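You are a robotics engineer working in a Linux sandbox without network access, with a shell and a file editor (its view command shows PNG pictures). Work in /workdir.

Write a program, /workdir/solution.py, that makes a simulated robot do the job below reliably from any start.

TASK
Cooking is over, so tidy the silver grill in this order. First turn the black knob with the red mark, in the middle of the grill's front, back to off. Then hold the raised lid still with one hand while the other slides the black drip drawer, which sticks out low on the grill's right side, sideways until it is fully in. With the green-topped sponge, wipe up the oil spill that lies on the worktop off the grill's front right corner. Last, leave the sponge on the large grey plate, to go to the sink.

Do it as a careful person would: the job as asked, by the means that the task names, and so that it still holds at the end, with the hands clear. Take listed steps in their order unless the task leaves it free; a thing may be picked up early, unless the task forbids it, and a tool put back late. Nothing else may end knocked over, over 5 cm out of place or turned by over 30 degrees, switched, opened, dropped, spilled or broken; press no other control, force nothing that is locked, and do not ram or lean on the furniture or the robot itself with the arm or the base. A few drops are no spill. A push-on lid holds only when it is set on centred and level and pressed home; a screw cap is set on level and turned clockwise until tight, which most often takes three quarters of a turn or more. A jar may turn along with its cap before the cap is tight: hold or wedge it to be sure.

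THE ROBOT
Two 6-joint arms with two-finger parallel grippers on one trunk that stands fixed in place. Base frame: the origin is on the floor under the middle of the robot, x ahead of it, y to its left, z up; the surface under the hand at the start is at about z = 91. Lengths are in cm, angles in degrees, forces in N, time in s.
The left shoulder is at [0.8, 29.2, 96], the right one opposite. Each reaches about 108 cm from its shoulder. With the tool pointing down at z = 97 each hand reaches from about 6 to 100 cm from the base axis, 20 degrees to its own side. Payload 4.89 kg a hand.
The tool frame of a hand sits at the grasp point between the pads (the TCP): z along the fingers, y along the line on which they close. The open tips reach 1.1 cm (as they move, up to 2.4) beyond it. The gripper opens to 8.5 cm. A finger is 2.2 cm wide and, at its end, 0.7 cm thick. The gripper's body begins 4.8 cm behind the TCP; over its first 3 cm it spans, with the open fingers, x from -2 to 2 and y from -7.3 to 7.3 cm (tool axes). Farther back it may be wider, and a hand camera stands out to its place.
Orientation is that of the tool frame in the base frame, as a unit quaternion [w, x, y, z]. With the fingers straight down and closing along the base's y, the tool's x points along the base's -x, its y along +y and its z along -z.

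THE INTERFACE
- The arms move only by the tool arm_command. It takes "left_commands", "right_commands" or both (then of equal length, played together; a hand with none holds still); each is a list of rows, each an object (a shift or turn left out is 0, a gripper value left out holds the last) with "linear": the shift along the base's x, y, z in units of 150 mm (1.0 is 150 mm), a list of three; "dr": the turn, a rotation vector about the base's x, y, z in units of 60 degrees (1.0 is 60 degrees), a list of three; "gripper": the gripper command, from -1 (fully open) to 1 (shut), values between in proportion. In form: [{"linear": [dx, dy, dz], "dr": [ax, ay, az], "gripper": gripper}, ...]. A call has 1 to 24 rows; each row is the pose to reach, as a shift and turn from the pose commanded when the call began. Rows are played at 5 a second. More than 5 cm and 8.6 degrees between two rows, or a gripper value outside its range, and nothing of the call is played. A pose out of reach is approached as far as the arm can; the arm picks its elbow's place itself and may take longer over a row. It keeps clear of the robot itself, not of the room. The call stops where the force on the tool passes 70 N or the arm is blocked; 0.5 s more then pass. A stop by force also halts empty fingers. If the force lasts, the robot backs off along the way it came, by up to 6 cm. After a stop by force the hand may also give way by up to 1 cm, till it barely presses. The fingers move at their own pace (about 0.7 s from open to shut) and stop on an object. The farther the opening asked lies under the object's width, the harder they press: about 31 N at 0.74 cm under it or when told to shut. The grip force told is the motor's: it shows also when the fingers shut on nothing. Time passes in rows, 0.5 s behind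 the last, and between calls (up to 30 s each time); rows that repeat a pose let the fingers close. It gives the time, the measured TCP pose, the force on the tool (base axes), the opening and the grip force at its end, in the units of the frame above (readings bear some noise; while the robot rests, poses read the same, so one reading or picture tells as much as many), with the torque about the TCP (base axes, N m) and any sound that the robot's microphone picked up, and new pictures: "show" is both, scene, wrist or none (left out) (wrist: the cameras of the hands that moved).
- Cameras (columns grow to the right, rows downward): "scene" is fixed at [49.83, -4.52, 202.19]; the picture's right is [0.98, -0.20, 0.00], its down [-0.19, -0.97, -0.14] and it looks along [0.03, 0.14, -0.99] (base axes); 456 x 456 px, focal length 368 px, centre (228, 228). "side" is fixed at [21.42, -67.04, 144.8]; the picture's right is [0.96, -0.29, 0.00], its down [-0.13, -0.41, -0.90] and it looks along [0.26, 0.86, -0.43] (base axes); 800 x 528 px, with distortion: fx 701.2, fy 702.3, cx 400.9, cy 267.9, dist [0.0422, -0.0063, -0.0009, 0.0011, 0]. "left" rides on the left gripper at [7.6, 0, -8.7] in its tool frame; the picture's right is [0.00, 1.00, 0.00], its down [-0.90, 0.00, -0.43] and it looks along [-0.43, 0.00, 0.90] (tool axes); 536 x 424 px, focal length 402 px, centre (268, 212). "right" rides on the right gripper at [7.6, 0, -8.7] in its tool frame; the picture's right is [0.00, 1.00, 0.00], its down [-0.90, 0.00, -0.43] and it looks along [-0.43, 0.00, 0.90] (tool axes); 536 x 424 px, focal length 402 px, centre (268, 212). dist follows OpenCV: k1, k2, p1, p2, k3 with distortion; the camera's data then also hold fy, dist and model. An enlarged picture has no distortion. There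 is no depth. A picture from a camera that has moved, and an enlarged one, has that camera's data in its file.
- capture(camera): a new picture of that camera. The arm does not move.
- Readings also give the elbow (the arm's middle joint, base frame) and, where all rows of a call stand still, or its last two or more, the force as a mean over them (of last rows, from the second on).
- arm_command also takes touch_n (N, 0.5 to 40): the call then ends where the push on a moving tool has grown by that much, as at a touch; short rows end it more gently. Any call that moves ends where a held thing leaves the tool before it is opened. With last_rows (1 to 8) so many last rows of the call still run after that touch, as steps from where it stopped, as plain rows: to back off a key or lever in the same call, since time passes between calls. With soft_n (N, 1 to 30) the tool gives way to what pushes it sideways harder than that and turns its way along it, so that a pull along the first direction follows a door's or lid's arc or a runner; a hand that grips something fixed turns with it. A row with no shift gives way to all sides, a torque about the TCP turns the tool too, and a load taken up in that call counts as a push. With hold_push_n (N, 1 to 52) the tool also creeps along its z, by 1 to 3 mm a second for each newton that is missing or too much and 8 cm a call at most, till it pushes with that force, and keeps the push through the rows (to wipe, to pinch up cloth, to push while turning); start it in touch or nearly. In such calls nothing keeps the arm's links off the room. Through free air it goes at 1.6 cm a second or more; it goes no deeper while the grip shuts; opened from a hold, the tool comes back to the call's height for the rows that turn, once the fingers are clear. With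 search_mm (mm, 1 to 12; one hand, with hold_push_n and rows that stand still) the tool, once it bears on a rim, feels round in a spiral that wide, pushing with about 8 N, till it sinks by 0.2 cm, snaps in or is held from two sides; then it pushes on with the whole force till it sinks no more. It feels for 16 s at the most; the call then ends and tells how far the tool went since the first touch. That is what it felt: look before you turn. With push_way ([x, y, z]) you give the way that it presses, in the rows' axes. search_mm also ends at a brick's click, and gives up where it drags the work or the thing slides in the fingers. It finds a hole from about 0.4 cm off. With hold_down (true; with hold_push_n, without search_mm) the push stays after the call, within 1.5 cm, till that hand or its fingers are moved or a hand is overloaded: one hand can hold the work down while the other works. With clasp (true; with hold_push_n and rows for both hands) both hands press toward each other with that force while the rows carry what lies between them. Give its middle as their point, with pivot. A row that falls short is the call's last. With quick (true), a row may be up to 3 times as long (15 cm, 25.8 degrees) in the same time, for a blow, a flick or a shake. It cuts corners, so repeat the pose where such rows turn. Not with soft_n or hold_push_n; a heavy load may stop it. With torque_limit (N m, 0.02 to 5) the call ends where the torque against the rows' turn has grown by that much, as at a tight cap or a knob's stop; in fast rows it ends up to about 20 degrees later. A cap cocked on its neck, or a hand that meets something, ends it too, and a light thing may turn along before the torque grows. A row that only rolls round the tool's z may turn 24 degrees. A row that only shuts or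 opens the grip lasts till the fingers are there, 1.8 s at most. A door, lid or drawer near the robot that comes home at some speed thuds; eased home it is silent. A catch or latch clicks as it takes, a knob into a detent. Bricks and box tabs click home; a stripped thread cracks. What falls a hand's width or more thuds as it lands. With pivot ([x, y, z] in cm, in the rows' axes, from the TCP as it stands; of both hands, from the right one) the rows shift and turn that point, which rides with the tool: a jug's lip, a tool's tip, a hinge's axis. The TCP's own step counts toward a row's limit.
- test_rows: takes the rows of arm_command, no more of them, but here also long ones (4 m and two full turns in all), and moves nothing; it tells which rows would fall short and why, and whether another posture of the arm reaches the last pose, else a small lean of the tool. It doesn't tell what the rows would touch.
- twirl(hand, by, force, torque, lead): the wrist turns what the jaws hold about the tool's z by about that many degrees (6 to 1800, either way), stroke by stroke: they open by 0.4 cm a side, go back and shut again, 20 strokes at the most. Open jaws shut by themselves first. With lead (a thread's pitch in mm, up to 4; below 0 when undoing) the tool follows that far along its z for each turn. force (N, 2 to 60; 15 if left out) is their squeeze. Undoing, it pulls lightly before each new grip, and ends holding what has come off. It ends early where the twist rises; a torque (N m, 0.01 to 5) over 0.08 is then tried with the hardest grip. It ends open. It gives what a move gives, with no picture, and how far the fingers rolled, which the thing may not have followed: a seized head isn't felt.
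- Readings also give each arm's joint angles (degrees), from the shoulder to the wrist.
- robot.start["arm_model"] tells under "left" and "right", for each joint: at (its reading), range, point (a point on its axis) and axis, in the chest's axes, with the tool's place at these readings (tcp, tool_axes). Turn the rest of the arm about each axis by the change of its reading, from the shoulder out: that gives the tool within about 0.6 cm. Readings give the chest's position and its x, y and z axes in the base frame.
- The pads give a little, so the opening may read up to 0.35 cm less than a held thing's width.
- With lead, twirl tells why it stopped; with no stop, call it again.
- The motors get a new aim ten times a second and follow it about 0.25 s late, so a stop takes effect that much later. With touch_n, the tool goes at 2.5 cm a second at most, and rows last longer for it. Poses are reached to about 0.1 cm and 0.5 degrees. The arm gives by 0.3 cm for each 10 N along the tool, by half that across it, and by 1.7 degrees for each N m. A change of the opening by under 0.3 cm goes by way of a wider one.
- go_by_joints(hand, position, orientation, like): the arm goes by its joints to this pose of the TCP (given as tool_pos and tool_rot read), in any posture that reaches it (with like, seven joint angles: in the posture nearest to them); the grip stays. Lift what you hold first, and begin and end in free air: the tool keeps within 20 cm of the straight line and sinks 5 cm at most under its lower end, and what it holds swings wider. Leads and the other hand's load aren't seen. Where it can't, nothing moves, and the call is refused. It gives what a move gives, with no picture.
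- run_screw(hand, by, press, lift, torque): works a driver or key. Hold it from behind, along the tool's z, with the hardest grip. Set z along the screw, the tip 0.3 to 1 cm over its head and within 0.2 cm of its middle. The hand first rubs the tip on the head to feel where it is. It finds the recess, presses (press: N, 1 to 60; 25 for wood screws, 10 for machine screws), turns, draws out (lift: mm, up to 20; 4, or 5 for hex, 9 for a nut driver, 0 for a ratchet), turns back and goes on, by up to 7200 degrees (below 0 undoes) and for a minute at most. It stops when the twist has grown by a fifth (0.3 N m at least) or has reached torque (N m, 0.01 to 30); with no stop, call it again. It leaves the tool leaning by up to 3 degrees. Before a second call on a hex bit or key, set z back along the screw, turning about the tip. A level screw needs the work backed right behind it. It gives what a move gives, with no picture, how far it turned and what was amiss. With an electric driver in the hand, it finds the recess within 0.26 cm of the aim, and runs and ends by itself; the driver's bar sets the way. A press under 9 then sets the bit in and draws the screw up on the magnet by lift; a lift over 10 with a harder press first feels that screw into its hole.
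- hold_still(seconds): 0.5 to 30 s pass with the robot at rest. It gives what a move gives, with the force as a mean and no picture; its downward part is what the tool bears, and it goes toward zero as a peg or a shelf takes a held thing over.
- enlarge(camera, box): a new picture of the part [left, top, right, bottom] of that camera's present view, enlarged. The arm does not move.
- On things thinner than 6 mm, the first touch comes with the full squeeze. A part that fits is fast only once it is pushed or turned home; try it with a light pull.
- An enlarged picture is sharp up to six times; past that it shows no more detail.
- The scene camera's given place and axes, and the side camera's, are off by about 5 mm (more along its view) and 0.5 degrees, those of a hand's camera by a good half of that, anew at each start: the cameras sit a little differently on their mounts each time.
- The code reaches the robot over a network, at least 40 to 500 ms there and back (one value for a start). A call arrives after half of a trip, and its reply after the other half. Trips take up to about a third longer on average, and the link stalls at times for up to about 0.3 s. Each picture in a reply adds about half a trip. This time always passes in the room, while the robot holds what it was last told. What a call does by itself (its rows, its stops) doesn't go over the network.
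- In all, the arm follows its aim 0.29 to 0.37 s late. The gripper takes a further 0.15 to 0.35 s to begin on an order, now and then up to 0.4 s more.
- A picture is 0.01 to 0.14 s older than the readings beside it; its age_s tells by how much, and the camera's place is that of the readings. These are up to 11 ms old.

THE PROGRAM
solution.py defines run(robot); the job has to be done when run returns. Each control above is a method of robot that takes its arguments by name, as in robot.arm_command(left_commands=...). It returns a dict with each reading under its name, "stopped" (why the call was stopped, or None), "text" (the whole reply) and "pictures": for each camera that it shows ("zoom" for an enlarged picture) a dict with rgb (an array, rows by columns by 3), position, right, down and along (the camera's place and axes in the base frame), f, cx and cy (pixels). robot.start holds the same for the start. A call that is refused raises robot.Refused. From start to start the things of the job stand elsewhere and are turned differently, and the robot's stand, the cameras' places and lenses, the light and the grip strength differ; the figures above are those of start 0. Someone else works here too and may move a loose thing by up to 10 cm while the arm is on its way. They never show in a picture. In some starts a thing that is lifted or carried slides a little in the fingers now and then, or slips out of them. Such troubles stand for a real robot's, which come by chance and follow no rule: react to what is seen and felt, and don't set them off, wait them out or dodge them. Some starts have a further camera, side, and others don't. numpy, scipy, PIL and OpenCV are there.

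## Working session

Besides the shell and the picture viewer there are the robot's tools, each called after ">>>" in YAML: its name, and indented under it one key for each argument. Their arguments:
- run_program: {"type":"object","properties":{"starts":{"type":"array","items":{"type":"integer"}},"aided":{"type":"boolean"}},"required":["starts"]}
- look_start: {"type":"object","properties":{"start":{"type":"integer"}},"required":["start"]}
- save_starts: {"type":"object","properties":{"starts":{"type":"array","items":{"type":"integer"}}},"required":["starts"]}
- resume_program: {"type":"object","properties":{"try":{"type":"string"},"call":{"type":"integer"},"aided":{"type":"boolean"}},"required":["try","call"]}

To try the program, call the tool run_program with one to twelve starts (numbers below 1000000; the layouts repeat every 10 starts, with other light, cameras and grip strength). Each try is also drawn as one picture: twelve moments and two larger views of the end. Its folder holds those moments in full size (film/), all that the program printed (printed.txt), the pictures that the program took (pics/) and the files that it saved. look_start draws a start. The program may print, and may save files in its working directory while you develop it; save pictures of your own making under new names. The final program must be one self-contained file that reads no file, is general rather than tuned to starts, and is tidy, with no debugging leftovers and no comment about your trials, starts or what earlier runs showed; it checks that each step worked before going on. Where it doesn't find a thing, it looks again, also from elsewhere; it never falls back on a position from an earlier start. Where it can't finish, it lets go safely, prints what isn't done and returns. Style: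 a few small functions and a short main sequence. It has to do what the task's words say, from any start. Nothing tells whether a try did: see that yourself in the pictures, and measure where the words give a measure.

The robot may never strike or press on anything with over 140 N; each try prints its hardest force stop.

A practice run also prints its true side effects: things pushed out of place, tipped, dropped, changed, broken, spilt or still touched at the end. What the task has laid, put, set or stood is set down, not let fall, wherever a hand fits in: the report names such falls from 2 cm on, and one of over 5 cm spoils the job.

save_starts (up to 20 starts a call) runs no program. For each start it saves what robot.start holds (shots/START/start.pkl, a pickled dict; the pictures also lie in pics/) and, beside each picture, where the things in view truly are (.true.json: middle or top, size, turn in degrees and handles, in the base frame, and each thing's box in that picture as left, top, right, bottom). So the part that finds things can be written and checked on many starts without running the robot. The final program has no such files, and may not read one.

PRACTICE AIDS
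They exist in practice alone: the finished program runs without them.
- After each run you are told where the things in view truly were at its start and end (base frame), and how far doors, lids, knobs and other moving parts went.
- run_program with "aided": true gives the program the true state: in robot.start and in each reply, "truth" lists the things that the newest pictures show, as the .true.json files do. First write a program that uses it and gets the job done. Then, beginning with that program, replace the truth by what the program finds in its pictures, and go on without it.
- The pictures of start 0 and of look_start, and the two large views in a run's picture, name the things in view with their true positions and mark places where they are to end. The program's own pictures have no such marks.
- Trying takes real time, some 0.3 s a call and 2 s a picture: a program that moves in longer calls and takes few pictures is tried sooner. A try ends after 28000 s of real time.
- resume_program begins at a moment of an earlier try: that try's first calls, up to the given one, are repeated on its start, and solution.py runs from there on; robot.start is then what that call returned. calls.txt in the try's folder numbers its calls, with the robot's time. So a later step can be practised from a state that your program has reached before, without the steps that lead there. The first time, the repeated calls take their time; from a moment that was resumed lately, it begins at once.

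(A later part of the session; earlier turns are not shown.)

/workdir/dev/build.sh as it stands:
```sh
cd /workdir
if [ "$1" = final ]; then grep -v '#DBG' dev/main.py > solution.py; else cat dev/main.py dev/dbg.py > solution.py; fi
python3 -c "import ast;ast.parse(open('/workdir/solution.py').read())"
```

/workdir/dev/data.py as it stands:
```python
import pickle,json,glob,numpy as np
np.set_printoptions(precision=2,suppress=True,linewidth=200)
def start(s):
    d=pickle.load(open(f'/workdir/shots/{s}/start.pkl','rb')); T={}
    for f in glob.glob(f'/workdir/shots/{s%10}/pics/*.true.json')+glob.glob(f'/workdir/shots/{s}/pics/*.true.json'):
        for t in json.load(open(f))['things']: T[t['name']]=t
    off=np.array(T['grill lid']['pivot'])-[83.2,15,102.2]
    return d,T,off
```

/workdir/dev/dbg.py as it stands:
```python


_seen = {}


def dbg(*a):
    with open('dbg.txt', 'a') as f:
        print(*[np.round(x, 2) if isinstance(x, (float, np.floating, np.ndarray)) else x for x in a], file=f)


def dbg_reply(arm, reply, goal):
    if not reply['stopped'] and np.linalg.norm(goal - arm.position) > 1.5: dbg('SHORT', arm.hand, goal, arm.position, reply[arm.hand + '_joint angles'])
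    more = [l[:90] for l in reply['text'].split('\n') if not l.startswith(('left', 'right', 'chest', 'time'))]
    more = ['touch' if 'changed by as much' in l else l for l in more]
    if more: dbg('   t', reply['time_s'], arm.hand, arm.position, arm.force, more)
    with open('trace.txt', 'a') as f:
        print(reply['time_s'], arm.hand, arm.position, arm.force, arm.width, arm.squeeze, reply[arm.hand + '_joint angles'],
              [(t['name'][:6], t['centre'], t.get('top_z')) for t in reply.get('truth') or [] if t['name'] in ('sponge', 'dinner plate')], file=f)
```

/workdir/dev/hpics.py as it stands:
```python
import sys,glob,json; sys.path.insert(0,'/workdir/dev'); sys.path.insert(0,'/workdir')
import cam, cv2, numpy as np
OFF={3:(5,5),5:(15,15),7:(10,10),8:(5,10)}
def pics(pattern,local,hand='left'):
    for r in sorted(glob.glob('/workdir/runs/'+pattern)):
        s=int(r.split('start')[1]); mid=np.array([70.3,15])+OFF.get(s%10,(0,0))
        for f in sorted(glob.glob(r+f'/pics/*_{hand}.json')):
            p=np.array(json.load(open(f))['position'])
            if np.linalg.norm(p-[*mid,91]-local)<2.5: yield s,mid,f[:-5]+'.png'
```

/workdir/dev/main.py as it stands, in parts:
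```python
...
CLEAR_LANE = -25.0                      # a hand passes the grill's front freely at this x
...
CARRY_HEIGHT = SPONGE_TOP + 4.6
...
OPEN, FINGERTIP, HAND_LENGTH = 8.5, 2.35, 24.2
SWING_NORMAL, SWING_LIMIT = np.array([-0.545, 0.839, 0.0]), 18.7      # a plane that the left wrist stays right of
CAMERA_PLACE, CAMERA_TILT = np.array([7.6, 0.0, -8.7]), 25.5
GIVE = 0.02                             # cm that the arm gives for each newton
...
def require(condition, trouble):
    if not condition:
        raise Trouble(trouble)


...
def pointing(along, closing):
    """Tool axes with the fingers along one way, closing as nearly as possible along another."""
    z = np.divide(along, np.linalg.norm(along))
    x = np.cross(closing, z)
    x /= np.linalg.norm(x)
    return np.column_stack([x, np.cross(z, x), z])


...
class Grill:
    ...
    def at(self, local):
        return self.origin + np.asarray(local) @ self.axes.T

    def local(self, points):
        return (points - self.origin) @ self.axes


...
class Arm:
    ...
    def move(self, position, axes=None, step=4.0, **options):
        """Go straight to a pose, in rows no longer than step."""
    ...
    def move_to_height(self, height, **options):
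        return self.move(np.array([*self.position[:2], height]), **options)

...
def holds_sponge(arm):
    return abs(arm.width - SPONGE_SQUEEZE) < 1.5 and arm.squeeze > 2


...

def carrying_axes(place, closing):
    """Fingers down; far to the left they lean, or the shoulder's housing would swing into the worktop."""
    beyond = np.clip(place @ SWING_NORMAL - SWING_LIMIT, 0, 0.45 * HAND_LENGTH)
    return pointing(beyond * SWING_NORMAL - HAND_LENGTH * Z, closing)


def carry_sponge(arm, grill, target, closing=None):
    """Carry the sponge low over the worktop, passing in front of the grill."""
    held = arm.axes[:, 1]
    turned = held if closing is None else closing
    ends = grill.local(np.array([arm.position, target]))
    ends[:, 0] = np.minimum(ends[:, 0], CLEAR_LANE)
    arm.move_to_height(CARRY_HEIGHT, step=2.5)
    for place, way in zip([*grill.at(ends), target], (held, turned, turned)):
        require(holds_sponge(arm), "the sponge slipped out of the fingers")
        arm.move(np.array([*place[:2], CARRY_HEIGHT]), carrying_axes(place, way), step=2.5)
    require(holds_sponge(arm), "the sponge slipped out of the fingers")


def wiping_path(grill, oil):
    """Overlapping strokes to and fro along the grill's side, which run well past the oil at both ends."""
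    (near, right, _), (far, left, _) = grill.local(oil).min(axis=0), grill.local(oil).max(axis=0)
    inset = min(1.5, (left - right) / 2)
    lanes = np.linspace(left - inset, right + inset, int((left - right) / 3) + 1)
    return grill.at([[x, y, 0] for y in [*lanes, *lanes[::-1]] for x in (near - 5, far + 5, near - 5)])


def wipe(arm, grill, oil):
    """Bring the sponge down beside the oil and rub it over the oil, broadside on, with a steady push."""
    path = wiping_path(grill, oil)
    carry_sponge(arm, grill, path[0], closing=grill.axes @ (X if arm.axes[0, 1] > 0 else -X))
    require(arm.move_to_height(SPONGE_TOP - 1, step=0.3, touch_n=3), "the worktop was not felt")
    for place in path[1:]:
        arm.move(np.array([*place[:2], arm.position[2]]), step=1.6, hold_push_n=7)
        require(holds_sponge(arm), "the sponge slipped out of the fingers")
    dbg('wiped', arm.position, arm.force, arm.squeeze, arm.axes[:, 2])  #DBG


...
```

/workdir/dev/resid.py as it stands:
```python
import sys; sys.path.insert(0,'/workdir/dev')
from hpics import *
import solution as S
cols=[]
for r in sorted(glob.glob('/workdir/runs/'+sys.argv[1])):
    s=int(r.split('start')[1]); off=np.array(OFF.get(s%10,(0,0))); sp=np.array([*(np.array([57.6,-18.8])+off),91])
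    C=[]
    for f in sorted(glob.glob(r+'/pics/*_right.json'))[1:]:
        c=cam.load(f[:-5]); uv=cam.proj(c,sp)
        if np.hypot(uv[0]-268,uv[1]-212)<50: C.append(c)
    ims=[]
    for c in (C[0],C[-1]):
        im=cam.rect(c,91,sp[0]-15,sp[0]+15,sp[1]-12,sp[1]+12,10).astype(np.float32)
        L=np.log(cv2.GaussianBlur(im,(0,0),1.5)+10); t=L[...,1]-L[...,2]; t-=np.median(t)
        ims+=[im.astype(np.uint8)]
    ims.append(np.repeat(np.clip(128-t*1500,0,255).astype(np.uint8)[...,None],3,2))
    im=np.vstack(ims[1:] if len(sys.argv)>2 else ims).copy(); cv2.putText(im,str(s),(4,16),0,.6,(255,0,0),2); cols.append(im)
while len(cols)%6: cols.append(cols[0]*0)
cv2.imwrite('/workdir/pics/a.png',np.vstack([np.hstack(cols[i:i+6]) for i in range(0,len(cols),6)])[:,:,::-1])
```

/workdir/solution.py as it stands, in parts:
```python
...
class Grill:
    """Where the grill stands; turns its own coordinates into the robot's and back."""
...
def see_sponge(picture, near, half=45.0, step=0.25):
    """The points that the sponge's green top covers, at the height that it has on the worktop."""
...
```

```bash
cd /workdir; python3 - <<'E'
p='/workdir/dev/main.py'; s=open(p).read()
def rep(a,b):
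    global s
    assert s.count(a)==1,a
    s=s.replace(a,b)
i=s.index('def carrying_axes'); j=s.index('def wiping_path')
s=s[:i]+'''def carrying_axes(place, closing):
    """Fingers down; far to the left they lean, or the shoulder's housing would swing into the worktop."""
    beyond = place[1] - np.polyval(SWING_LIMIT, place[0])
    return pointing(np.clip(beyond / HAND_LENGTH, 0, 0.45) * Y - Z, closing)


def carry_sponge(arm, grill, target):
    """Carry the sponge low over the worktop, passing in front of the grill and turning it broadside to it."""
    held = arm.axes[:, 1]
    square = grill.axes @ (X if held[0] > 0 else -X)
    ends = grill.local(np.array([arm.position, target]))
    ends[:, 0] = np.minimum(ends[:, 0], CLEAR_LANE)
    arm.move_to_height(CARRY_HEIGHT, step=2.5)
    for place, closing in zip([*grill.at(ends), target], (held, square, square)):
        arm.move(np.array([*place[:2], CARRY_HEIGHT]), carrying_axes(place, closing), step=2.5)
        require(holds_sponge(arm), "the sponge slipped out of the fingers")


'''+s[j:]
rep('''SWING_NORMAL, SWING_LIMIT = np.array([-0.545, 0.839, 0.0]), 18.7      # a plane that the left wrist stays right of
''','''SWING_LIMIT = (0.65, 22.3)              # slope and offset of the line that the left wrist stays to the right of
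''')
rep('''path[0], closing=grill.axes @ (X if arm.axes[0, 1] > 0 else -X))''','''path[0])''')
open(p,'w').write(s)
E
sh dev/build.sh; OMP_NUM_THREADS=1 python3 dev/dry.py '[(0,0,0),(0,5,0),(0,10,0),(5,10,0)]'
```

```text
(0, 0, 0) t1 jump=13.5 short=0.0 -j1=33.4(l:put_down) -low=-10.2 -grill=-9.2 
(0, 5, 0) t1 -j1=33.7(l:put_down) -low=-10.2 
(0, 10, 0) t1 -j1=35.3(l:put_down) -low=-10.2 
(5, 10, 0) t1 -j1=33.9(l:carry_sponge) -low=-10.2 
```

>>> run_program:
  starts: [8,38,33]
  aided: true

```text
start 8: the program ran to its end; ended at 329 s after 148 calls; force stops 0; side effects: none; picture: runs/027_start8/film.png
truly, at the start (base frame, cm): function dial middle [62.2, 25.2, 95.7], turned to 80.5 degrees (shut 0.0, open 80.0); grill lid middle [95.1, 25.0, 120.4], turned to 90.0 degrees (shut 0.0, open 90.0); drip drawer middle [77.0, 4.8, 92.9], slid to 9.0 (shut 0.0, open 9.5); sponge middle [51.6, 18.0, 92.6]; dinner plate middle [37.2, 53.5, 92.2], turned -90.0 degrees
truly, at the end (base frame, cm): function dial middle [62.2, 25.2, 95.7], turned to 0.1 degrees (shut 0.0, open 80.0); grill lid middle [95.1, 25.0, 120.4], turned to 90.0 degrees (shut 0.0, open 90.0); drip drawer middle [77.0, 13.8, 92.9], slid to 0.0 (shut 0.0, open 9.5); sponge middle [37.2, 53.1, 93.2]; dinner plate middle [37.2, 53.5, 92.2], turned -90.0 degrees
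truly, parts that move: function dial turns from 0 (shut) to 80 (open) degrees: 80.5 at the start, 0.1 to 80.5 on the way, 0.1 at the end; grill lid turns from 0 (shut) to 90 (open) degrees: 90 at the start, 90 to 90 on the way, 90 at the end; drip drawer slides from 0 (shut) to 95 (open) mm: 90 at the start, -0 to 90 on the way, 0 at the end; heat dial turns from 0 (shut) to 216 (open) degrees: 216 at the start, 216 to 216 on the way, 216 at the end; upper grill plate turns from 0 (shut) to 21 (open) degrees: 3.7 at the start, 1 to 3.7 on the way, 1 at the end; top right drawer unit drawer slides from 0 (shut) to 475 (open) mm: 0 at the start, 0 to 0 on the way, 0 at the end; kettle lid turns from 0 (shut) to 82 (open) degrees: -0 at the start, -0 to -0 on the way, -0 at the end; left wall cupboard door turns from 0 (shut) to 108 (open) degrees: 0 at the start, 0 to 0 on the way, 0 at the end
The grill is tidy.

start 38: the program ran to its end; ended at 294 s after 147 calls; force stops 0; side effects: none; picture: runs/027_start38/film.png
truly, at the start (base frame, cm): function dial middle [62.2, 25.1, 95.7], turned to 80.5 degrees (shut 0.0, open 80.0); grill lid middle [95.1, 25.0, 120.4], turned to 90.0 degrees (shut 0.0, open 90.0); drip drawer middle [77.0, 4.8, 92.9], slid to 9.0 (shut 0.0, open 9.5); sponge middle [51.6, 18.0, 92.6]; dinner plate middle [37.2, 53.5, 92.2], turned -90.0 degrees
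truly, at the end (base frame, cm): function dial middle [62.2, 25.1, 95.7], turned to -0.0 degrees (shut 0.0, open 80.0); grill lid middle [95.1, 25.0, 120.4], turned to 90.0 degrees (shut 0.0, open 90.0); drip drawer middle [77.0, 13.8, 92.9], slid to 0.0 (shut 0.0, open 9.5); sponge middle [36.8, 53.9, 93.2]; dinner plate middle [37.2, 53.5, 92.2], turned -90.0 degrees
truly, parts that move: function dial turns from 0 (shut) to 80 (open) degrees: 80.5 at the start, -0.2 to 80.5 on the way, -0 at the end; grill lid turns from 0 (shut) to 90 (open) degrees: 90 at the start, 90 to 90 on the way, 90 at the end; drip drawer slides from 0 (shut) to 95 (open) mm: 90 at the start, -0 to 90 on the way, 0 at the end; heat dial turns from 0 (shut) to 216 (open) degrees: 216 at the start, 216 to 216 on the way, 216 at the end; upper grill plate turns from 0 (shut) to 21 (open) degrees: 3.7 at the start, 1.3 to 3.7 on the way, 1.3 at the end; kettle lid turns from 0 (shut) to 82 (open) degrees: -0 at the start, -0 to -0 on the way, -0 at the end; left wall cupboard door turns from 0 (shut) to 108 (open) degrees: 0 at the start, 0 to 0 on the way, 0 at the end
The grill is tidy.

start 33: the program ran to its end; ended at 274 s after 130 calls; force stops 0; side effects: none; picture: runs/027_start33/film.png
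truly, at the start (base frame, cm): function dial middle [62.2, 20.1, 95.7], turned to 80.5 degrees (shut 0.0, open 80.0); grill lid middle [95.1, 20.0, 120.4], turned to 90.0 degrees (shut 0.0, open 90.0); drip drawer middle [77.0, -0.2, 92.9], slid to 9.0 (shut 0.0, open 9.5); sponge middle [45.0, 5.7, 92.6]; dinner plate middle [38.9, 49.6, 92.2], turned -91.0 degrees
truly, at the end (base frame, cm): function dial middle [62.2, 20.1, 95.7], turned to 0.0 degrees (shut 0.0, open 80.0); grill lid middle [95.1, 20.0, 120.4], turned to 90.0 degrees (shut 0.0, open 90.0); drip drawer middle [77.0, 8.8, 92.9], slid to 0.0 (shut 0.0, open 9.5); sponge middle [39.2, 49.2, 93.2]; dinner plate middle [38.9, 49.6, 92.2], turned -91.0 degrees
truly, parts that move: function dial turns from 0 (shut) to 80 (open) degrees: 80.5 at the start, 0 to 80.5 on the way, 0 at the end; grill lid turns from 0 (shut) to 90 (open) degrees: 90 at the start, 90 to 90 on the way, 90 at the end; drip drawer slides from 0 (shut) to 95 (open) mm: 90 at the start, -0 to 90 on the way, 0 at the end; heat dial turns from 0 (shut) to 216 (open) degrees: 216 at the start, 216 to 216 on the way, 216 at the end; upper grill plate turns from 0 (shut) to 21 (open) degrees: 3.7 at the start, 1.1 to 3.7 on the way, 1.1 at the end; kettle switch turns from 0 (shut) to 14 (open) degrees: 0 at the start, 0 to 0 on the way, 0 at the end; wall cupboard light button slides from 0 (shut) to 2 (open) mm: -0 at the start, -0 to -0 on the way, -0 at the end; kettle lid turns from 0 (shut) to 82 (open) degrees: -0 at the start, -0 to -0 on the way, -0 at the end
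The grill is tidy.
```

```bash
cd /workdir; for r in runs/027_*; do grep ' left ' $r/trace.txt | tail -3 | head -2 | sed "s/, ('dinner.*//" | cut -c1-150; grep -E '^(SHORT|TROUBLE)' $r/dbg.txt; done
```

```text
263.0 left [39.24 49.19 95.37] [ 0.2 -0.6  1.5] 4.48 6.4 [-33.0, -20.0, 0.0, 135.3, 117.4, 93.1, 56.9] [('sponge', [39.2, 49.1, 93.3], 95.0)
267.4 left [ 39.18  49.19 109.02] [-0.9  0.3 -0.4] 8.49 0.0 [-33.1, -25.5, 0.0, 117.8, 94.4, 93.1, 56.9] [('sponge', [39.2, 49.2, 93.2], 94.8)
283.3 left [36.9  53.6  95.34] [1.1 0.  2.4] 4.35 6.3 [-34.1, -22.7, 0.0, 140.7, 127.8, 103.6, -125.4] [('sponge', [36.9, 53.9, 93.5], 95.6)
287.5 left [ 36.84  53.47 108.99] [-0.2  1.1  0.4] 8.52 0.0 [-33.7, -29.5, 0.0, 123.2, 103.4, 104.0, -125.0] [('sponge', [36.8, 53.9, 93.2], 94.8)
316.7 left [37.26 52.75 95.32] [0.1 1.3 1.9] 4.34 6.0 [-33.4, -22.3, 0.0, 139.7, 125.8, 102.3, -123.9] [('sponge', [37.3, 53.0, 93.5], 95.5)
321.2 left [ 37.23  52.71 109.16] [-0.6  0.3 -0.1] 8.52 0.0 [-33.4, -28.9, 0.0, 122.0, 101.4, 102.3, -123.9] [('sponge', [37.2, 53.1, 93.2], 94.8)
```

```bash
cd /workdir; cp dev/main.py dev/main_027.py; sh dev/build.sh final; wc -l solution.py; awk 'length>120' solution.py; grep -n -i -E 'dbg|open\(|truth|start [0-9]|trial' solution.py; python3 -m pyflakes solution.py 2>&1 | head -3; grep -n '#' solution.py | cut -c1-150; sed -n '/^def see_knob_angle/,/^def lamp/p;/^def see_sponge(/,/^def see_sponge_pose/p' solution.py
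```

```text
649 solution.py
python3.13: No module named pyflakes
13:# The grill, measured from the worktop under its cooking plate's middle: x to its back, y to its left.
14:COOKING_PLATE = (11.45, 15.1, 2.5)      # half depth, half width, corner radius
16:KNOB = np.array([-14.05, 0.1, 4.9])     # middle of the front edge of the knob's fin
20:DRAWER_HOME, DRAWER_TRAVEL = np.array([1.7, -19.25, 1.4]), 9.5      # home: fingertips on the shut drawer
21:CLEAR_LANE = -25.0                      # a hand passes the grill's front freely at this x
23:SPONGE_PAD = (4.65, 3.15, 0.8)          # half length, half width, corner radius
29:SWING_LIMIT = (0.65, 22.3)              # slope and offset of the line that the left wrist stays to the right of
31:GIVE = 0.02                             # cm that the arm gives for each newton
44:# ---------------------------------------------------------------- geometry
76:# ---------------------------------------------------------------- moving
170:# ---------------------------------------------------------------- seeing
399:# ---------------------------------------------------------------- the job
491:        axes = knob @ turn("ZYX", roll, -12, -14)       # leaning, to keep the knuckles off the worktop
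def see_knob_angle(picture, grill):
    """How far clockwise from straight up the red mark on the knob's fin points."""
    up, right, _ = knob_axes(grill).T
    points = grid(grill.at(KNOB), 3.0, 0.03, (right, up))
    red, green, blue = colours(picture, points)
    redness = cv2.GaussianBlur(red - np.maximum(green, blue), (0, 0), 2)
    marks = patches(redness > max(0.15, 0.6 * redness.max()), points)
    if not (marks and 40 < len(marks[0]) < 800):
        return None
    way = np.linalg.eigh(np.cov(marks[0].T))[1][:, -1]
    way *= np.sign(way @ (up + right))
    return np.degrees(np.arctan2(way @ right, way @ up))


def lamp_is_lit(picture, grill):
def see_sponge(picture, near, half=45.0, step=0.25):
    """The points that the sponge's green top covers, at the height that it has on the worktop."""
    points = grid([*near[:2], SPONGE_TOP], half, step)
    red, green, blue = colours(picture, points)
    paled = washed_out(picture) & (green > -0.1)
    greens = patches((green - red > np.where(paled, 0.015, 0.25)) & (green - blue > 0.08), points)
    return next((patch for patch in greens if 25 < len(patch) * step ** 2 < 130), None)


def see_sponge_pose(picture, near):
```

```bash
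cd /workdir; cat > /tmp/t.py <<'E'
import sys,os; sys.path[:0]=['/workdir/dev','/workdir']
import numpy as np, collections
from data import start
import solution as S
n=collections.Counter()
for s in sorted(map(int,os.listdir('shots'))):
    d,T,off=start(s); g=S.Grill(np.array([70.3,15,0])+off,0)
    for c in ('left','right','scene'):
        p={k:(np.array(v) if isinstance(v,list) else v) for k,v in d['pictures'][c].items()}
        patch=S.see_sponge(p,g.at([-25,-5,0]))
        k='none' if patch is None else 'ok' if np.linalg.norm(patch.mean(0)[:2]-T['sponge']['centre'][:2])<4 else 'WRONG'
        n[c,k]+=1
        if k=='WRONG': print(s,c,patch.mean(0),len(patch)/16)
        if k=='none': n['none in layout',c,s%10]+=1
print(dict(n))
E
python3 /tmp/t.py
```

```text
{('left', 'ok'): 160, ('right', 'ok'): 160, ('scene', 'ok'): 160}
```

>>> run_program:
  starts: [70120,8361,264902,5573,91844,37715,606,482937,1358,75249]

```text
start 70120: the program ran to its end; ended at 321 s after 146 calls; force stops 0; side effects: none; picture: runs/028_start70120/film.png
truly, at the start (base frame, cm): function dial middle [57.2, 15.1, 95.7], turned to 80.5 degrees (shut 0.0, open 80.0); grill lid middle [90.1, 15.0, 120.4], turned to 90.0 degrees (shut 0.0, open 90.0); drip drawer middle [72.0, -5.2, 92.9], slid to 9.0 (shut 0.0, open 9.5); sponge middle [43.0, 6.4, 92.6]; dinner plate middle [37.0, 31.0, 92.2], turned -90.0 degrees
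truly, at the end (base frame, cm): function dial middle [57.2, 15.1, 95.7], turned to 0.1 degrees (shut 0.0, open 80.0); grill lid middle [90.1, 15.0, 120.4], turned to 90.0 degrees (shut 0.0, open 90.0); drip drawer middle [72.0, 3.8, 92.9], slid to 0.0 (shut 0.0, open 9.5); sponge middle [37.0, 30.5, 93.2]; dinner plate middle [37.0, 31.0, 92.2], turned -90.0 degrees
truly, parts that move: function dial turns from 0 (shut) to 80 (open) degrees: 80.5 at the start, 0.1 to 80.5 on the way, 0.1 at the end; grill lid turns from 0 (shut) to 90 (open) degrees: 90 at the start, 90 to 90 on the way, 90 at the end; drip drawer slides from 0 (shut) to 95 (open) mm: 90 at the start, -0 to 90 on the way, 0 at the end; heat dial turns from 0 (shut) to 216 (open) degrees: 216 at the start, 216 to 216 on the way, 216 at the end; upper grill plate turns from 0 (shut) to 21 (open) degrees: 3.7 at the start, 1.2 to 3.7 on the way, 1.2 at the end; top right drawer unit drawer slides from 0 (shut) to 475 (open) mm: 0 at the start, 0 to 0 on the way, 0 at the end; second right drawer unit drawer slides from 0 (shut) to 475 (open) mm: 0 at the start, 0 to 0 on the way, 0 at the end; middle cabinet drawer slides from 0 (shut) to 475 (open) mm: 0 at the start, 0 to 0 on the way, 0 at the end
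The grill is tidy.

start 8361: the program ran to its end; ended at 324 s after 130 calls; force stops 0; side effects: none; picture: runs/028_start8361/film.png
truly, at the start (base frame, cm): function dial middle [57.2, 15.1, 95.7], turned to 80.5 degrees (shut 0.0, open 80.0); grill lid middle [90.1, 15.0, 120.4], turned to 90.0 degrees (shut 0.0, open 90.0); drip drawer middle [72.0, -5.2, 92.9], slid to 9.0 (shut 0.0, open 9.5); sponge middle [34.2, 1.5, 92.6]; dinner plate middle [37.0, 31.0, 92.2], turned -90.0 degrees
truly, at the end (base frame, cm): function dial middle [57.2, 15.1, 95.7], turned to 0.1 degrees (shut 0.0, open 80.0); grill lid middle [90.1, 15.0, 120.4], turned to 90.0 degrees (shut 0.0, open 90.0); drip drawer middle [72.0, 3.8, 92.9], slid to 0.0 (shut 0.0, open 9.5); sponge middle [37.0, 31.1, 93.2]; dinner plate middle [37.0, 31.0, 92.2], turned -90.0 degrees
truly, parts that move: function dial turns from 0 (shut) to 80 (open) degrees: 80.5 at the start, 0.1 to 80.5 on the way, 0.1 at the end; grill lid turns from 0 (shut) to 90 (open) degrees: 90 at the start, 90 to 90 on the way, 90 at the end; drip drawer slides from 0 (shut) to 95 (open) mm: 90 at the start, -0 to 90 on the way, 0 at the end; heat dial turns from 0 (shut) to 216 (open) degrees: 216 at the start, 216 to 216 on the way, 216 at the end; upper grill plate turns from 0 (shut) to 21 (open) degrees: 3.7 at the start, 0.9 to 3.7 on the way, 0.9 at the end; wall cupboard light button slides from 0 (shut) to 2 (open) mm: -0 at the start, -0 to -0 on the way, -0 at the end; left wall cupboard door turns from 0 (shut) to 108 (open) degrees: 0 at the start, 0 to 0 on the way, 0 at the end; kettle lid turns from 0 (shut) to 82 (open) degrees: -0 at the start, -0 to -0 on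 the way, -0 at the end
The grill is tidy.

start 264902: the program ran to its end; ended at 281 s after 129 calls; force stops 0; side effects: none; picture: runs/028_start264902/film.png
truly, at the start (base frame, cm): function dial middle [57.2, 15.1, 95.7], turned to 80.5 degrees (shut 0.0, open 80.0); grill lid middle [90.1, 15.0, 120.4], turned to 90.0 degrees (shut 0.0, open 90.0); drip drawer middle [72.0, -5.2, 92.9], slid to 9.0 (shut 0.0, open 9.5); sponge middle [34.4, 2.2, 92.6]; dinner plate middle [37.0, 31.0, 92.2], turned -90.0 degrees
truly, at the end (base frame, cm): function dial middle [57.2, 15.1, 95.7], turned to 0.0 degrees (shut 0.0, open 80.0); grill lid middle [90.1, 15.0, 120.4], turned to 90.0 degrees (shut 0.0, open 90.0); drip drawer middle [72.0, 3.8, 92.9], slid to 0.0 (shut 0.0, open 9.5); sponge middle [36.8, 30.7, 93.2]; dinner plate middle [37.0, 31.0, 92.2], turned -90.0 degrees
truly, parts that move: function dial turns from 0 (shut) to 80 (open) degrees: 80.5 at the start, 0 to 80.5 on the way, 0 at the end; grill lid turns from 0 (shut) to 90 (open) degrees: 90 at the start, 90 to 90 on the way, 90 at the end; drip drawer slides from 0 (shut) to 95 (open) mm: 90 at the start, -0 to 90 on the way, 0 at the end; heat dial turns from 0 (shut) to 216 (open) degrees: 216 at the start, 216 to 216 on the way, 216 at the end; upper grill plate turns from 0 (shut) to 21 (open) degrees: 3.7 at the start, 1.3 to 3.7 on the way, 1.3 at the end; kettle switch turns from 0 (shut) to 14 (open) degrees: 0 at the start, 0 to 0 on the way, 0 at the end; wall cupboard light button slides from 0 (shut) to 2 (open) mm: -0 at the start, -0 to -0 on the way, -0 at the end; kettle lid turns from 0 (shut) to 82 (open) degrees: -0 at the start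, -0 to -0 on the way, -0 at the end
The grill is tidy.

start 5573: the program ran to its end; ended at 324 s after 129 calls; force stops 0; side effects: none; picture: runs/028_start5573/film.png
truly, at the start (base frame, cm): function dial middle [62.2, 20.1, 95.7], turned to 80.5 degrees (shut 0.0, open 80.0); grill lid middle [95.1, 20.0, 120.4], turned to 90.0 degrees (shut 0.0, open 90.0); drip drawer middle [77.0, -0.2, 92.9], slid to 9.0 (shut 0.0, open 9.5); sponge middle [45.0, 5.7, 92.6]; dinner plate middle [38.9, 49.6, 92.2], turned -91.0 degrees
truly, at the end (base frame, cm): function dial middle [62.2, 20.1, 95.7], turned to 0.1 degrees (shut 0.0, open 80.0); grill lid middle [95.1, 20.0, 120.4], turned to 90.0 degrees (shut 0.0, open 90.0); drip drawer middle [77.0, 8.8, 92.9], slid to 0.0 (shut 0.0, open 9.5); sponge middle [39.0, 51.1, 93.2]; dinner plate middle [38.9, 49.6, 92.2], turned -91.0 degrees
truly, parts that move: function dial turns from 0 (shut) to 80 (open) degrees: 80.5 at the start, 0.1 to 80.5 on the way, 0.1 at the end; grill lid turns from 0 (shut) to 90 (open) degrees: 90 at the start, 90 to 90 on the way, 90 at the end; drip drawer slides from 0 (shut) to 95 (open) mm: 90 at the start, -0 to 90 on the way, 0 at the end; heat dial turns from 0 (shut) to 216 (open) degrees: 216 at the start, 216 to 216 on the way, 216 at the end; upper grill plate turns from 0 (shut) to 21 (open) degrees: 3.7 at the start, 1 to 3.7 on the way, 1 at the end; kettle switch turns from 0 (shut) to 14 (open) degrees: 0 at the start, 0 to 0 on the way, 0 at the end; wall cupboard light button slides from 0 (shut) to 2 (open) mm: -0 at the start, -0 to -0 on the way, -0 at the end; kettle lid turns from 0 (shut) to 82 (open) degrees: -0 at the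 start, -0 to -0 on the way, -0 at the end
The grill is tidy.

start 91844: the program ran to its end; ended at 282 s after 129 calls; force stops 0; side effects: none; picture: runs/028_start91844/film.png
truly, at the start (base frame, cm): function dial middle [57.2, 15.1, 95.7], turned to 80.5 degrees (shut 0.0, open 80.0); grill lid middle [90.1, 15.0, 120.4], turned to 90.0 degrees (shut 0.0, open 90.0); drip drawer middle [72.0, -5.2, 92.9], slid to 9.0 (shut 0.0, open 9.5); sponge middle [39.4, 2.4, 92.6]; dinner plate middle [33.5, 29.7, 92.2], turned -92.0 degrees
truly, at the end (base frame, cm): function dial middle [57.2, 15.1, 95.7], turned to 0.1 degrees (shut 0.0, open 80.0); grill lid middle [90.1, 15.0, 120.4], turned to 90.0 degrees (shut 0.0, open 90.0); drip drawer middle [72.0, 3.8, 92.9], slid to 0.0 (shut 0.0, open 9.5); sponge middle [33.8, 29.1, 93.2]; dinner plate middle [33.5, 29.7, 92.2], turned -92.0 degrees
truly, parts that move: function dial turns from 0 (shut) to 80 (open) degrees: 80.5 at the start, 0.1 to 80.5 on the way, 0.1 at the end; grill lid turns from 0 (shut) to 90 (open) degrees: 90 at the start, 90 to 90 on the way, 90 at the end; drip drawer slides from 0 (shut) to 95 (open) mm: 90 at the start, -0 to 90 on the way, 0 at the end; heat dial turns from 0 (shut) to 216 (open) degrees: 216 at the start, 216 to 216 on the way, 216 at the end; upper grill plate turns from 0 (shut) to 21 (open) degrees: 3.7 at the start, 1.3 to 3.7 on the way, 1.3 at the end; top right drawer unit drawer slides from 0 (shut) to 475 (open) mm: 0 at the start, 0 to 0 on the way, 0 at the end; middle cabinet drawer slides from 0 (shut) to 475 (open) mm: 0 at the start, 0 to 0 on the way, 0 at the end; second right drawer unit drawer slides from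 0 (shut) to 475 (open) mm: 0 at the start, 0 to 0 on the way, 0 at the end
The grill is tidy.

start 37715: the program ran to its end; ended at 271 s after 130 calls; force stops 0; side effects: none; picture: runs/028_start37715/film.png
truly, at the start (base frame, cm): function dial middle [72.2, 30.2, 95.7], turned to 80.5 degrees (shut 0.0, open 80.0); grill lid middle [105.1, 30.0, 120.4], turned to 90.0 degrees (shut 0.0, open 90.0); drip drawer middle [87.0, 9.8, 92.9], slid to 9.0 (shut 0.0, open 9.5); sponge middle [53.5, 18.9, 92.6]; dinner plate middle [47.3, 48.1, 92.2], turned -171.0 degrees
truly, at the end (base frame, cm): function dial middle [72.2, 30.2, 95.7], turned to 0.0 degrees (shut 0.0, open 80.0); grill lid middle [105.1, 30.0, 120.4], turned to 90.0 degrees (shut 0.0, open 90.0); drip drawer middle [87.0, 18.8, 92.9], slid to 0.0 (shut 0.0, open 9.5); sponge middle [47.1, 48.1, 93.2]; dinner plate middle [47.3, 48.1, 92.2], turned -171.0 degrees
truly, parts that move: function dial turns from 0 (shut) to 80 (open) degrees: 80.5 at the start, 0 to 80.5 on the way, 0 at the end; grill lid turns from 0 (shut) to 90 (open) degrees: 90 at the start, 90 to 90 on the way, 90 at the end; drip drawer slides from 0 (shut) to 95 (open) mm: 90 at the start, -0 to 90 on the way, 0 at the end; heat dial turns from 0 (shut) to 216 (open) degrees: 216 at the start, 216 to 216 on the way, 216 at the end; upper grill plate turns from 0 (shut) to 21 (open) degrees: 3.7 at the start, 1.3 to 3.7 on the way, 1.3 at the end; top right drawer unit drawer slides from 0 (shut) to 475 (open) mm: 0 at the start, 0 to 0 on the way, 0 at the end; middle cabinet drawer slides from 0 (shut) to 475 (open) mm: 0 at the start, 0 to 0 on the way, 0 at the end; kettle switch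 turns from 0 (shut) to 14 (open) degrees: 0 at the start, 0 to 0 on the way, 0 at the end
The grill is tidy.

start 606: the program ran to its end; ended at 266 s after 129 calls; force stops 0; side effects: none; picture: runs/028_start606/film.png
truly, at the start (base frame, cm): function dial middle [57.2, 15.1, 95.7], turned to 80.5 degrees (shut 0.0, open 80.0); grill lid middle [90.1, 15.0, 120.4], turned to 90.0 degrees (shut 0.0, open 90.0); drip drawer middle [72.0, -5.2, 92.9], slid to 9.0 (shut 0.0, open 9.5); sponge middle [36.7, 1.8, 92.6]; dinner plate middle [32.2, 33.6, 92.2], turned -98.0 degrees
truly, at the end (base frame, cm): function dial middle [57.2, 15.1, 95.7], turned to 0.1 degrees (shut 0.0, open 80.0); grill lid middle [90.1, 15.0, 120.4], turned to 90.0 degrees (shut 0.0, open 90.0); drip drawer middle [72.0, 3.8, 92.9], slid to 0.0 (shut 0.0, open 9.5); sponge middle [32.5, 33.9, 93.2]; dinner plate middle [32.2, 33.6, 92.2], turned -98.0 degrees
truly, parts that move: function dial turns from 0 (shut) to 80 (open) degrees: 80.5 at the start, 0.1 to 80.5 on the way, 0.1 at the end; grill lid turns from 0 (shut) to 90 (open) degrees: 90 at the start, 90 to 90 on the way, 90 at the end; drip drawer slides from 0 (shut) to 95 (open) mm: 90 at the start, -0 to 90 on the way, 0 at the end; heat dial turns from 0 (shut) to 216 (open) degrees: 216 at the start, 216 to 216 on the way, 216 at the end; upper grill plate turns from 0 (shut) to 21 (open) degrees: 3.7 at the start, 1.4 to 3.7 on the way, 1.4 at the end; top right drawer unit drawer slides from 0 (shut) to 475 (open) mm: 0 at the start, 0 to 0 on the way, 0 at the end; middle cabinet drawer slides from 0 (shut) to 475 (open) mm: 0 at the start, 0 to 0 on the way, 0 at the end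; wall cupboard light button slides from 0 (shut) to 2 (open) mm: -0 at the start, -0 to -0 on the way, -0 at the end
The grill is tidy.

start 482937: the program ran to its end; ended at 339 s after 130 calls; force stops 0; side effects: none; picture: runs/028_start482937/film.png
truly, at the start (base frame, cm): function dial middle [67.2, 25.1, 95.7], turned to 80.5 degrees (shut 0.0, open 80.0); grill lid middle [100.1, 25.0, 120.4], turned to 90.0 degrees (shut 0.0, open 90.0); drip drawer middle [82.0, 4.8, 92.9], slid to 9.0 (shut 0.0, open 9.5); sponge middle [47.1, 12.6, 92.6]; dinner plate middle [47.0, 41.0, 92.2], turned -90.0 degrees
truly, at the end (base frame, cm): function dial middle [67.2, 25.1, 95.7], turned to 0.0 degrees (shut 0.0, open 80.0); grill lid middle [100.1, 25.0, 120.4], turned to 90.0 degrees (shut 0.0, open 90.0); drip drawer middle [82.0, 13.8, 92.9], slid to 0.0 (shut 0.0, open 9.5); sponge middle [47.6, 41.0, 93.2]; dinner plate middle [47.0, 41.0, 92.2], turned -90.0 degrees
truly, parts that move: function dial turns from 0 (shut) to 80 (open) degrees: 80.5 at the start, 0 to 80.5 on the way, 0 at the end; grill lid turns from 0 (shut) to 90 (open) degrees: 90 at the start, 90 to 90 on the way, 90 at the end; drip drawer slides from 0 (shut) to 95 (open) mm: 90 at the start, -0 to 90 on the way, 0 at the end; heat dial turns from 0 (shut) to 216 (open) degrees: 216 at the start, 216 to 216 on the way, 216 at the end; upper grill plate turns from 0 (shut) to 21 (open) degrees: 3.7 at the start, 0.7 to 3.7 on the way, 0.7 at the end; middle cabinet drawer slides from 0 (shut) to 475 (open) mm: 0 at the start, 0 to 0 on the way, 0 at the end; second right drawer unit drawer slides from 0 (shut) to 475 (open) mm: 0 at the start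, 0 to 0 on the way, 0 at the end; kettle switch turns from 0 (shut) to 14 (open) degrees: 0 at the start, 0 to 0 on the way, 0 at the end
The grill is tidy.

start 1358: the program ran to its end; ended at 315 s after 147 calls; force stops 0; side effects: none; picture: runs/028_start1358/film.png
truly, at the start (base frame, cm): function dial middle [62.2, 25.2, 95.7], turned to 80.5 degrees (shut 0.0, open 80.0); grill lid middle [95.1, 25.0, 120.4], turned to 90.0 degrees (shut 0.0, open 90.0); drip drawer middle [77.0, 4.8, 92.9], slid to 9.0 (shut 0.0, open 9.5); sponge middle [51.6, 18.0, 92.6]; dinner plate middle [37.2, 53.5, 92.2], turned -90.0 degrees
truly, at the end (base frame, cm): function dial middle [62.2, 25.2, 95.7], turned to 0.0 degrees (shut 0.0, open 80.0); grill lid middle [95.1, 25.0, 120.4], turned to 90.0 degrees (shut 0.0, open 90.0); drip drawer middle [77.0, 13.8, 92.9], slid to 0.0 (shut 0.0, open 9.5); sponge middle [37.5, 53.1, 93.2]; dinner plate middle [37.2, 53.5, 92.2], turned -90.0 degrees
truly, parts that move: function dial turns from 0 (shut) to 80 (open) degrees: 80.5 at the start, 0 to 80.5 on the way, 0 at the end; grill lid turns from 0 (shut) to 90 (open) degrees: 90 at the start, 90 to 90 on the way, 90 at the end; drip drawer slides from 0 (shut) to 95 (open) mm: 90 at the start, -0 to 90 on the way, 0 at the end; heat dial turns from 0 (shut) to 216 (open) degrees: 216 at the start, 216 to 216 on the way, 216 at the end; upper grill plate turns from 0 (shut) to 21 (open) degrees: 3.7 at the start, 1.1 to 3.7 on the way, 1.1 at the end; middle cabinet drawer slides from 0 (shut) to 475 (open) mm: 0 at the start, 0 to 0 on the way, 0 at the end; kettle switch turns from 0 (shut) to 14 (open) degrees: 0 at the start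, 0 to 0 on the way, 0 at the end; left wall cupboard door turns from 0 (shut) to 108 (open) degrees: 0 at the start, 0 to 0 on the way, 0 at the end
The grill is tidy.

start 75249: the program ran to its end; ended at 306 s after 147 calls; force stops 0; side effects: none; picture: runs/028_start75249/film.png
truly, at the start (base frame, cm): function dial middle [57.2, 15.1, 95.7], turned to 80.5 degrees (shut 0.0, open 80.0); grill lid middle [90.1, 15.0, 120.4], turned to 90.0 degrees (shut 0.0, open 90.0); drip drawer middle [72.0, -5.2, 92.9], slid to 9.0 (shut 0.0, open 9.5); sponge middle [45.2, 8.3, 92.6]; dinner plate middle [37.0, 31.0, 92.2], turned -90.0 degrees
truly, at the end (base frame, cm): function dial middle [57.2, 15.1, 95.7], turned to 0.0 degrees (shut 0.0, open 80.0); grill lid middle [90.1, 15.0, 120.4], turned to 90.0 degrees (shut 0.0, open 90.0); drip drawer middle [72.0, 3.8, 92.9], slid to 0.0 (shut 0.0, open 9.5); sponge middle [37.1, 31.9, 93.2]; dinner plate middle [37.0, 31.0, 92.2], turned -90.0 degrees
truly, parts that move: function dial turns from 0 (shut) to 80 (open) degrees: 80.5 at the start, 0 to 80.5 on the way, 0 at the end; grill lid turns from 0 (shut) to 90 (open) degrees: 90 at the start, 90 to 90 on the way, 90 at the end; drip drawer slides from 0 (shut) to 95 (open) mm: 90 at the start, -0 to 90 on the way, 0 at the end; heat dial turns from 0 (shut) to 216 (open) degrees: 216 at the start, 216 to 216 on the way, 216 at the end; upper grill plate turns from 0 (shut) to 21 (open) degrees: 3.7 at the start, 1.3 to 3.7 on the way, 1.3 at the end; top right drawer unit drawer slides from 0 (shut) to 475 (open) mm: 0 at the start, 0 to 0 on the way, 0 at the end; middle cabinet drawer slides from 0 (shut) to 475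 (open) mm: 0 at the start, 0 to 0 on the way, 0 at the end; kettle switch turns from 0 (shut) to 14 (open) degrees: 0 at the start, 0 to 0 on the way, 0 at the end
The grill is tidy.
```

```bash
cd /workdir; cmp solution.py runs/028_start606/solution.py && echo same; python3 dev/resid.py '028_*'; python3 - <<'E'
import cv2,numpy as np
a=cv2.imread('/workdir/pics/a.png'); h=a.shape[0]//2
a=np.hstack([a[:h],a[h:,:960]]); cv2.imwrite('/workdir/pics/a.png',cv2.resize(a,None,fx=.62,fy=.62,interpolation=cv2.INTER_AREA))
E
```

```text
same
```

View /workdir/pics/a.png

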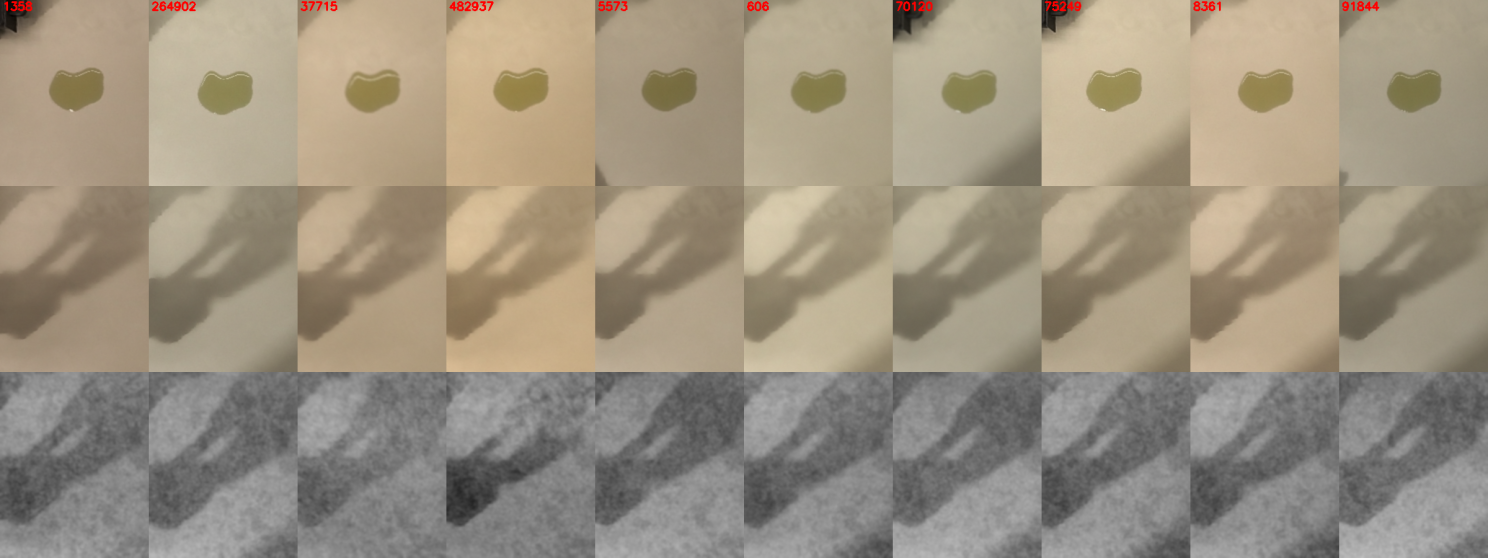

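```bash
cd /workdir; for r in runs/00* runs/01[0-3]*; do echo "$(basename $r) lines=$(wc -l < $r/solution.py) truth=$(grep -c truth $r/solution.py) truefiles=$(ls $r/pics | grep -c true) calls=$(wc -l < $r/calls.txt) | $(tail -1 $r/printed.txt | cut -c1-40)"; done
```

```text
002_start1 lines=71 truth=1 truefiles=0 calls=10 | chest axes: [[1.0, 0.0, -0.0001], [0.0, 
003_start0 lines=62 truth=1 truefiles=0 calls=7 |  t 19.4 pos [67.96, 15.01, 131.08] cmd [
004_start0 lines=82 truth=1 truefiles=0 calls=18 | []
005_start0 lines=82 truth=0 truefiles=0 calls=38 |  t 79.2 pos [69.81, 20.03, 137.99] cmd [
006_start0 lines=74 truth=0 truefiles=0 calls=61 | back 129.3 [43.08, -21.38, 96.58] [0.1, 
007_start0 lines=77 truth=1 truefiles=0 calls=72 | back 139.2 [55.35, -16.5, 102.88] [0.4, 
008_start0 lines=77 truth=1 truefiles=0 calls=71 | back 145.0 [42.86, -18.71, 96.66] [0.7, 
011_start9 lines=576 truth=0 truefiles=0 calls=120 | The grill is tidy.
012_start3 lines=614 truth=1 truefiles=0 calls=124 | The grill is tidy.
012_start5 lines=614 truth=1 truefiles=0 calls=122 | The grill is tidy.
012_start6 lines=614 truth=1 truefiles=0 calls=122 | The grill is tidy.
012_start8 lines=614 truth=1 truefiles=0 calls=169 | The grill is tidy.
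013_start0 lines=627 truth=2 truefiles=0 calls=11 | ERR [ 0.85 -0.45] -0.125
013_start1 lines=627 truth=2 truefiles=0 calls=11 | ERR [ 0.2 -0.4] -0.25
013_start15 lines=627 truth=2 truefiles=0 calls=11 | ERR [ 0.3  -0.55] 0.0
013_start18 lines=627 truth=2 truefiles=0 calls=11 | ERR [ 0.15 -0.45] 0.25
013_start2 lines=627 truth=2 truefiles=0 calls=11 | ERR [ 0.  -0.6] 0.125
013_start3 lines=627 truth=2 truefiles=0 calls=11 | ERR [ 0.85 -0.45] -0.25
013_start4 lines=627 truth=2 truefiles=0 calls=11 | ERR [ 0.25 -0.35] 0.0
013_start5 lines=627 truth=2 truefiles=0 calls=11 | ERR [ 0.25 -0.45] 0.0
013_start6 lines=627 truth=2 truefiles=0 calls=11 | ERR [ 0.15 -0.45] 0.0
013_start7 lines=627 truth=2 truefiles=0 calls=11 | ERR [ 0.2 -0.5] 0.125
013_start8 lines=627 truth=2 truefiles=0 calls=11 | ERR [ 0.85 -0.45] 0.125
013_start9 lines=627 truth=2 truefiles=0 calls=11 | ERR [ 0.25 -0.2 ] -0.375
```

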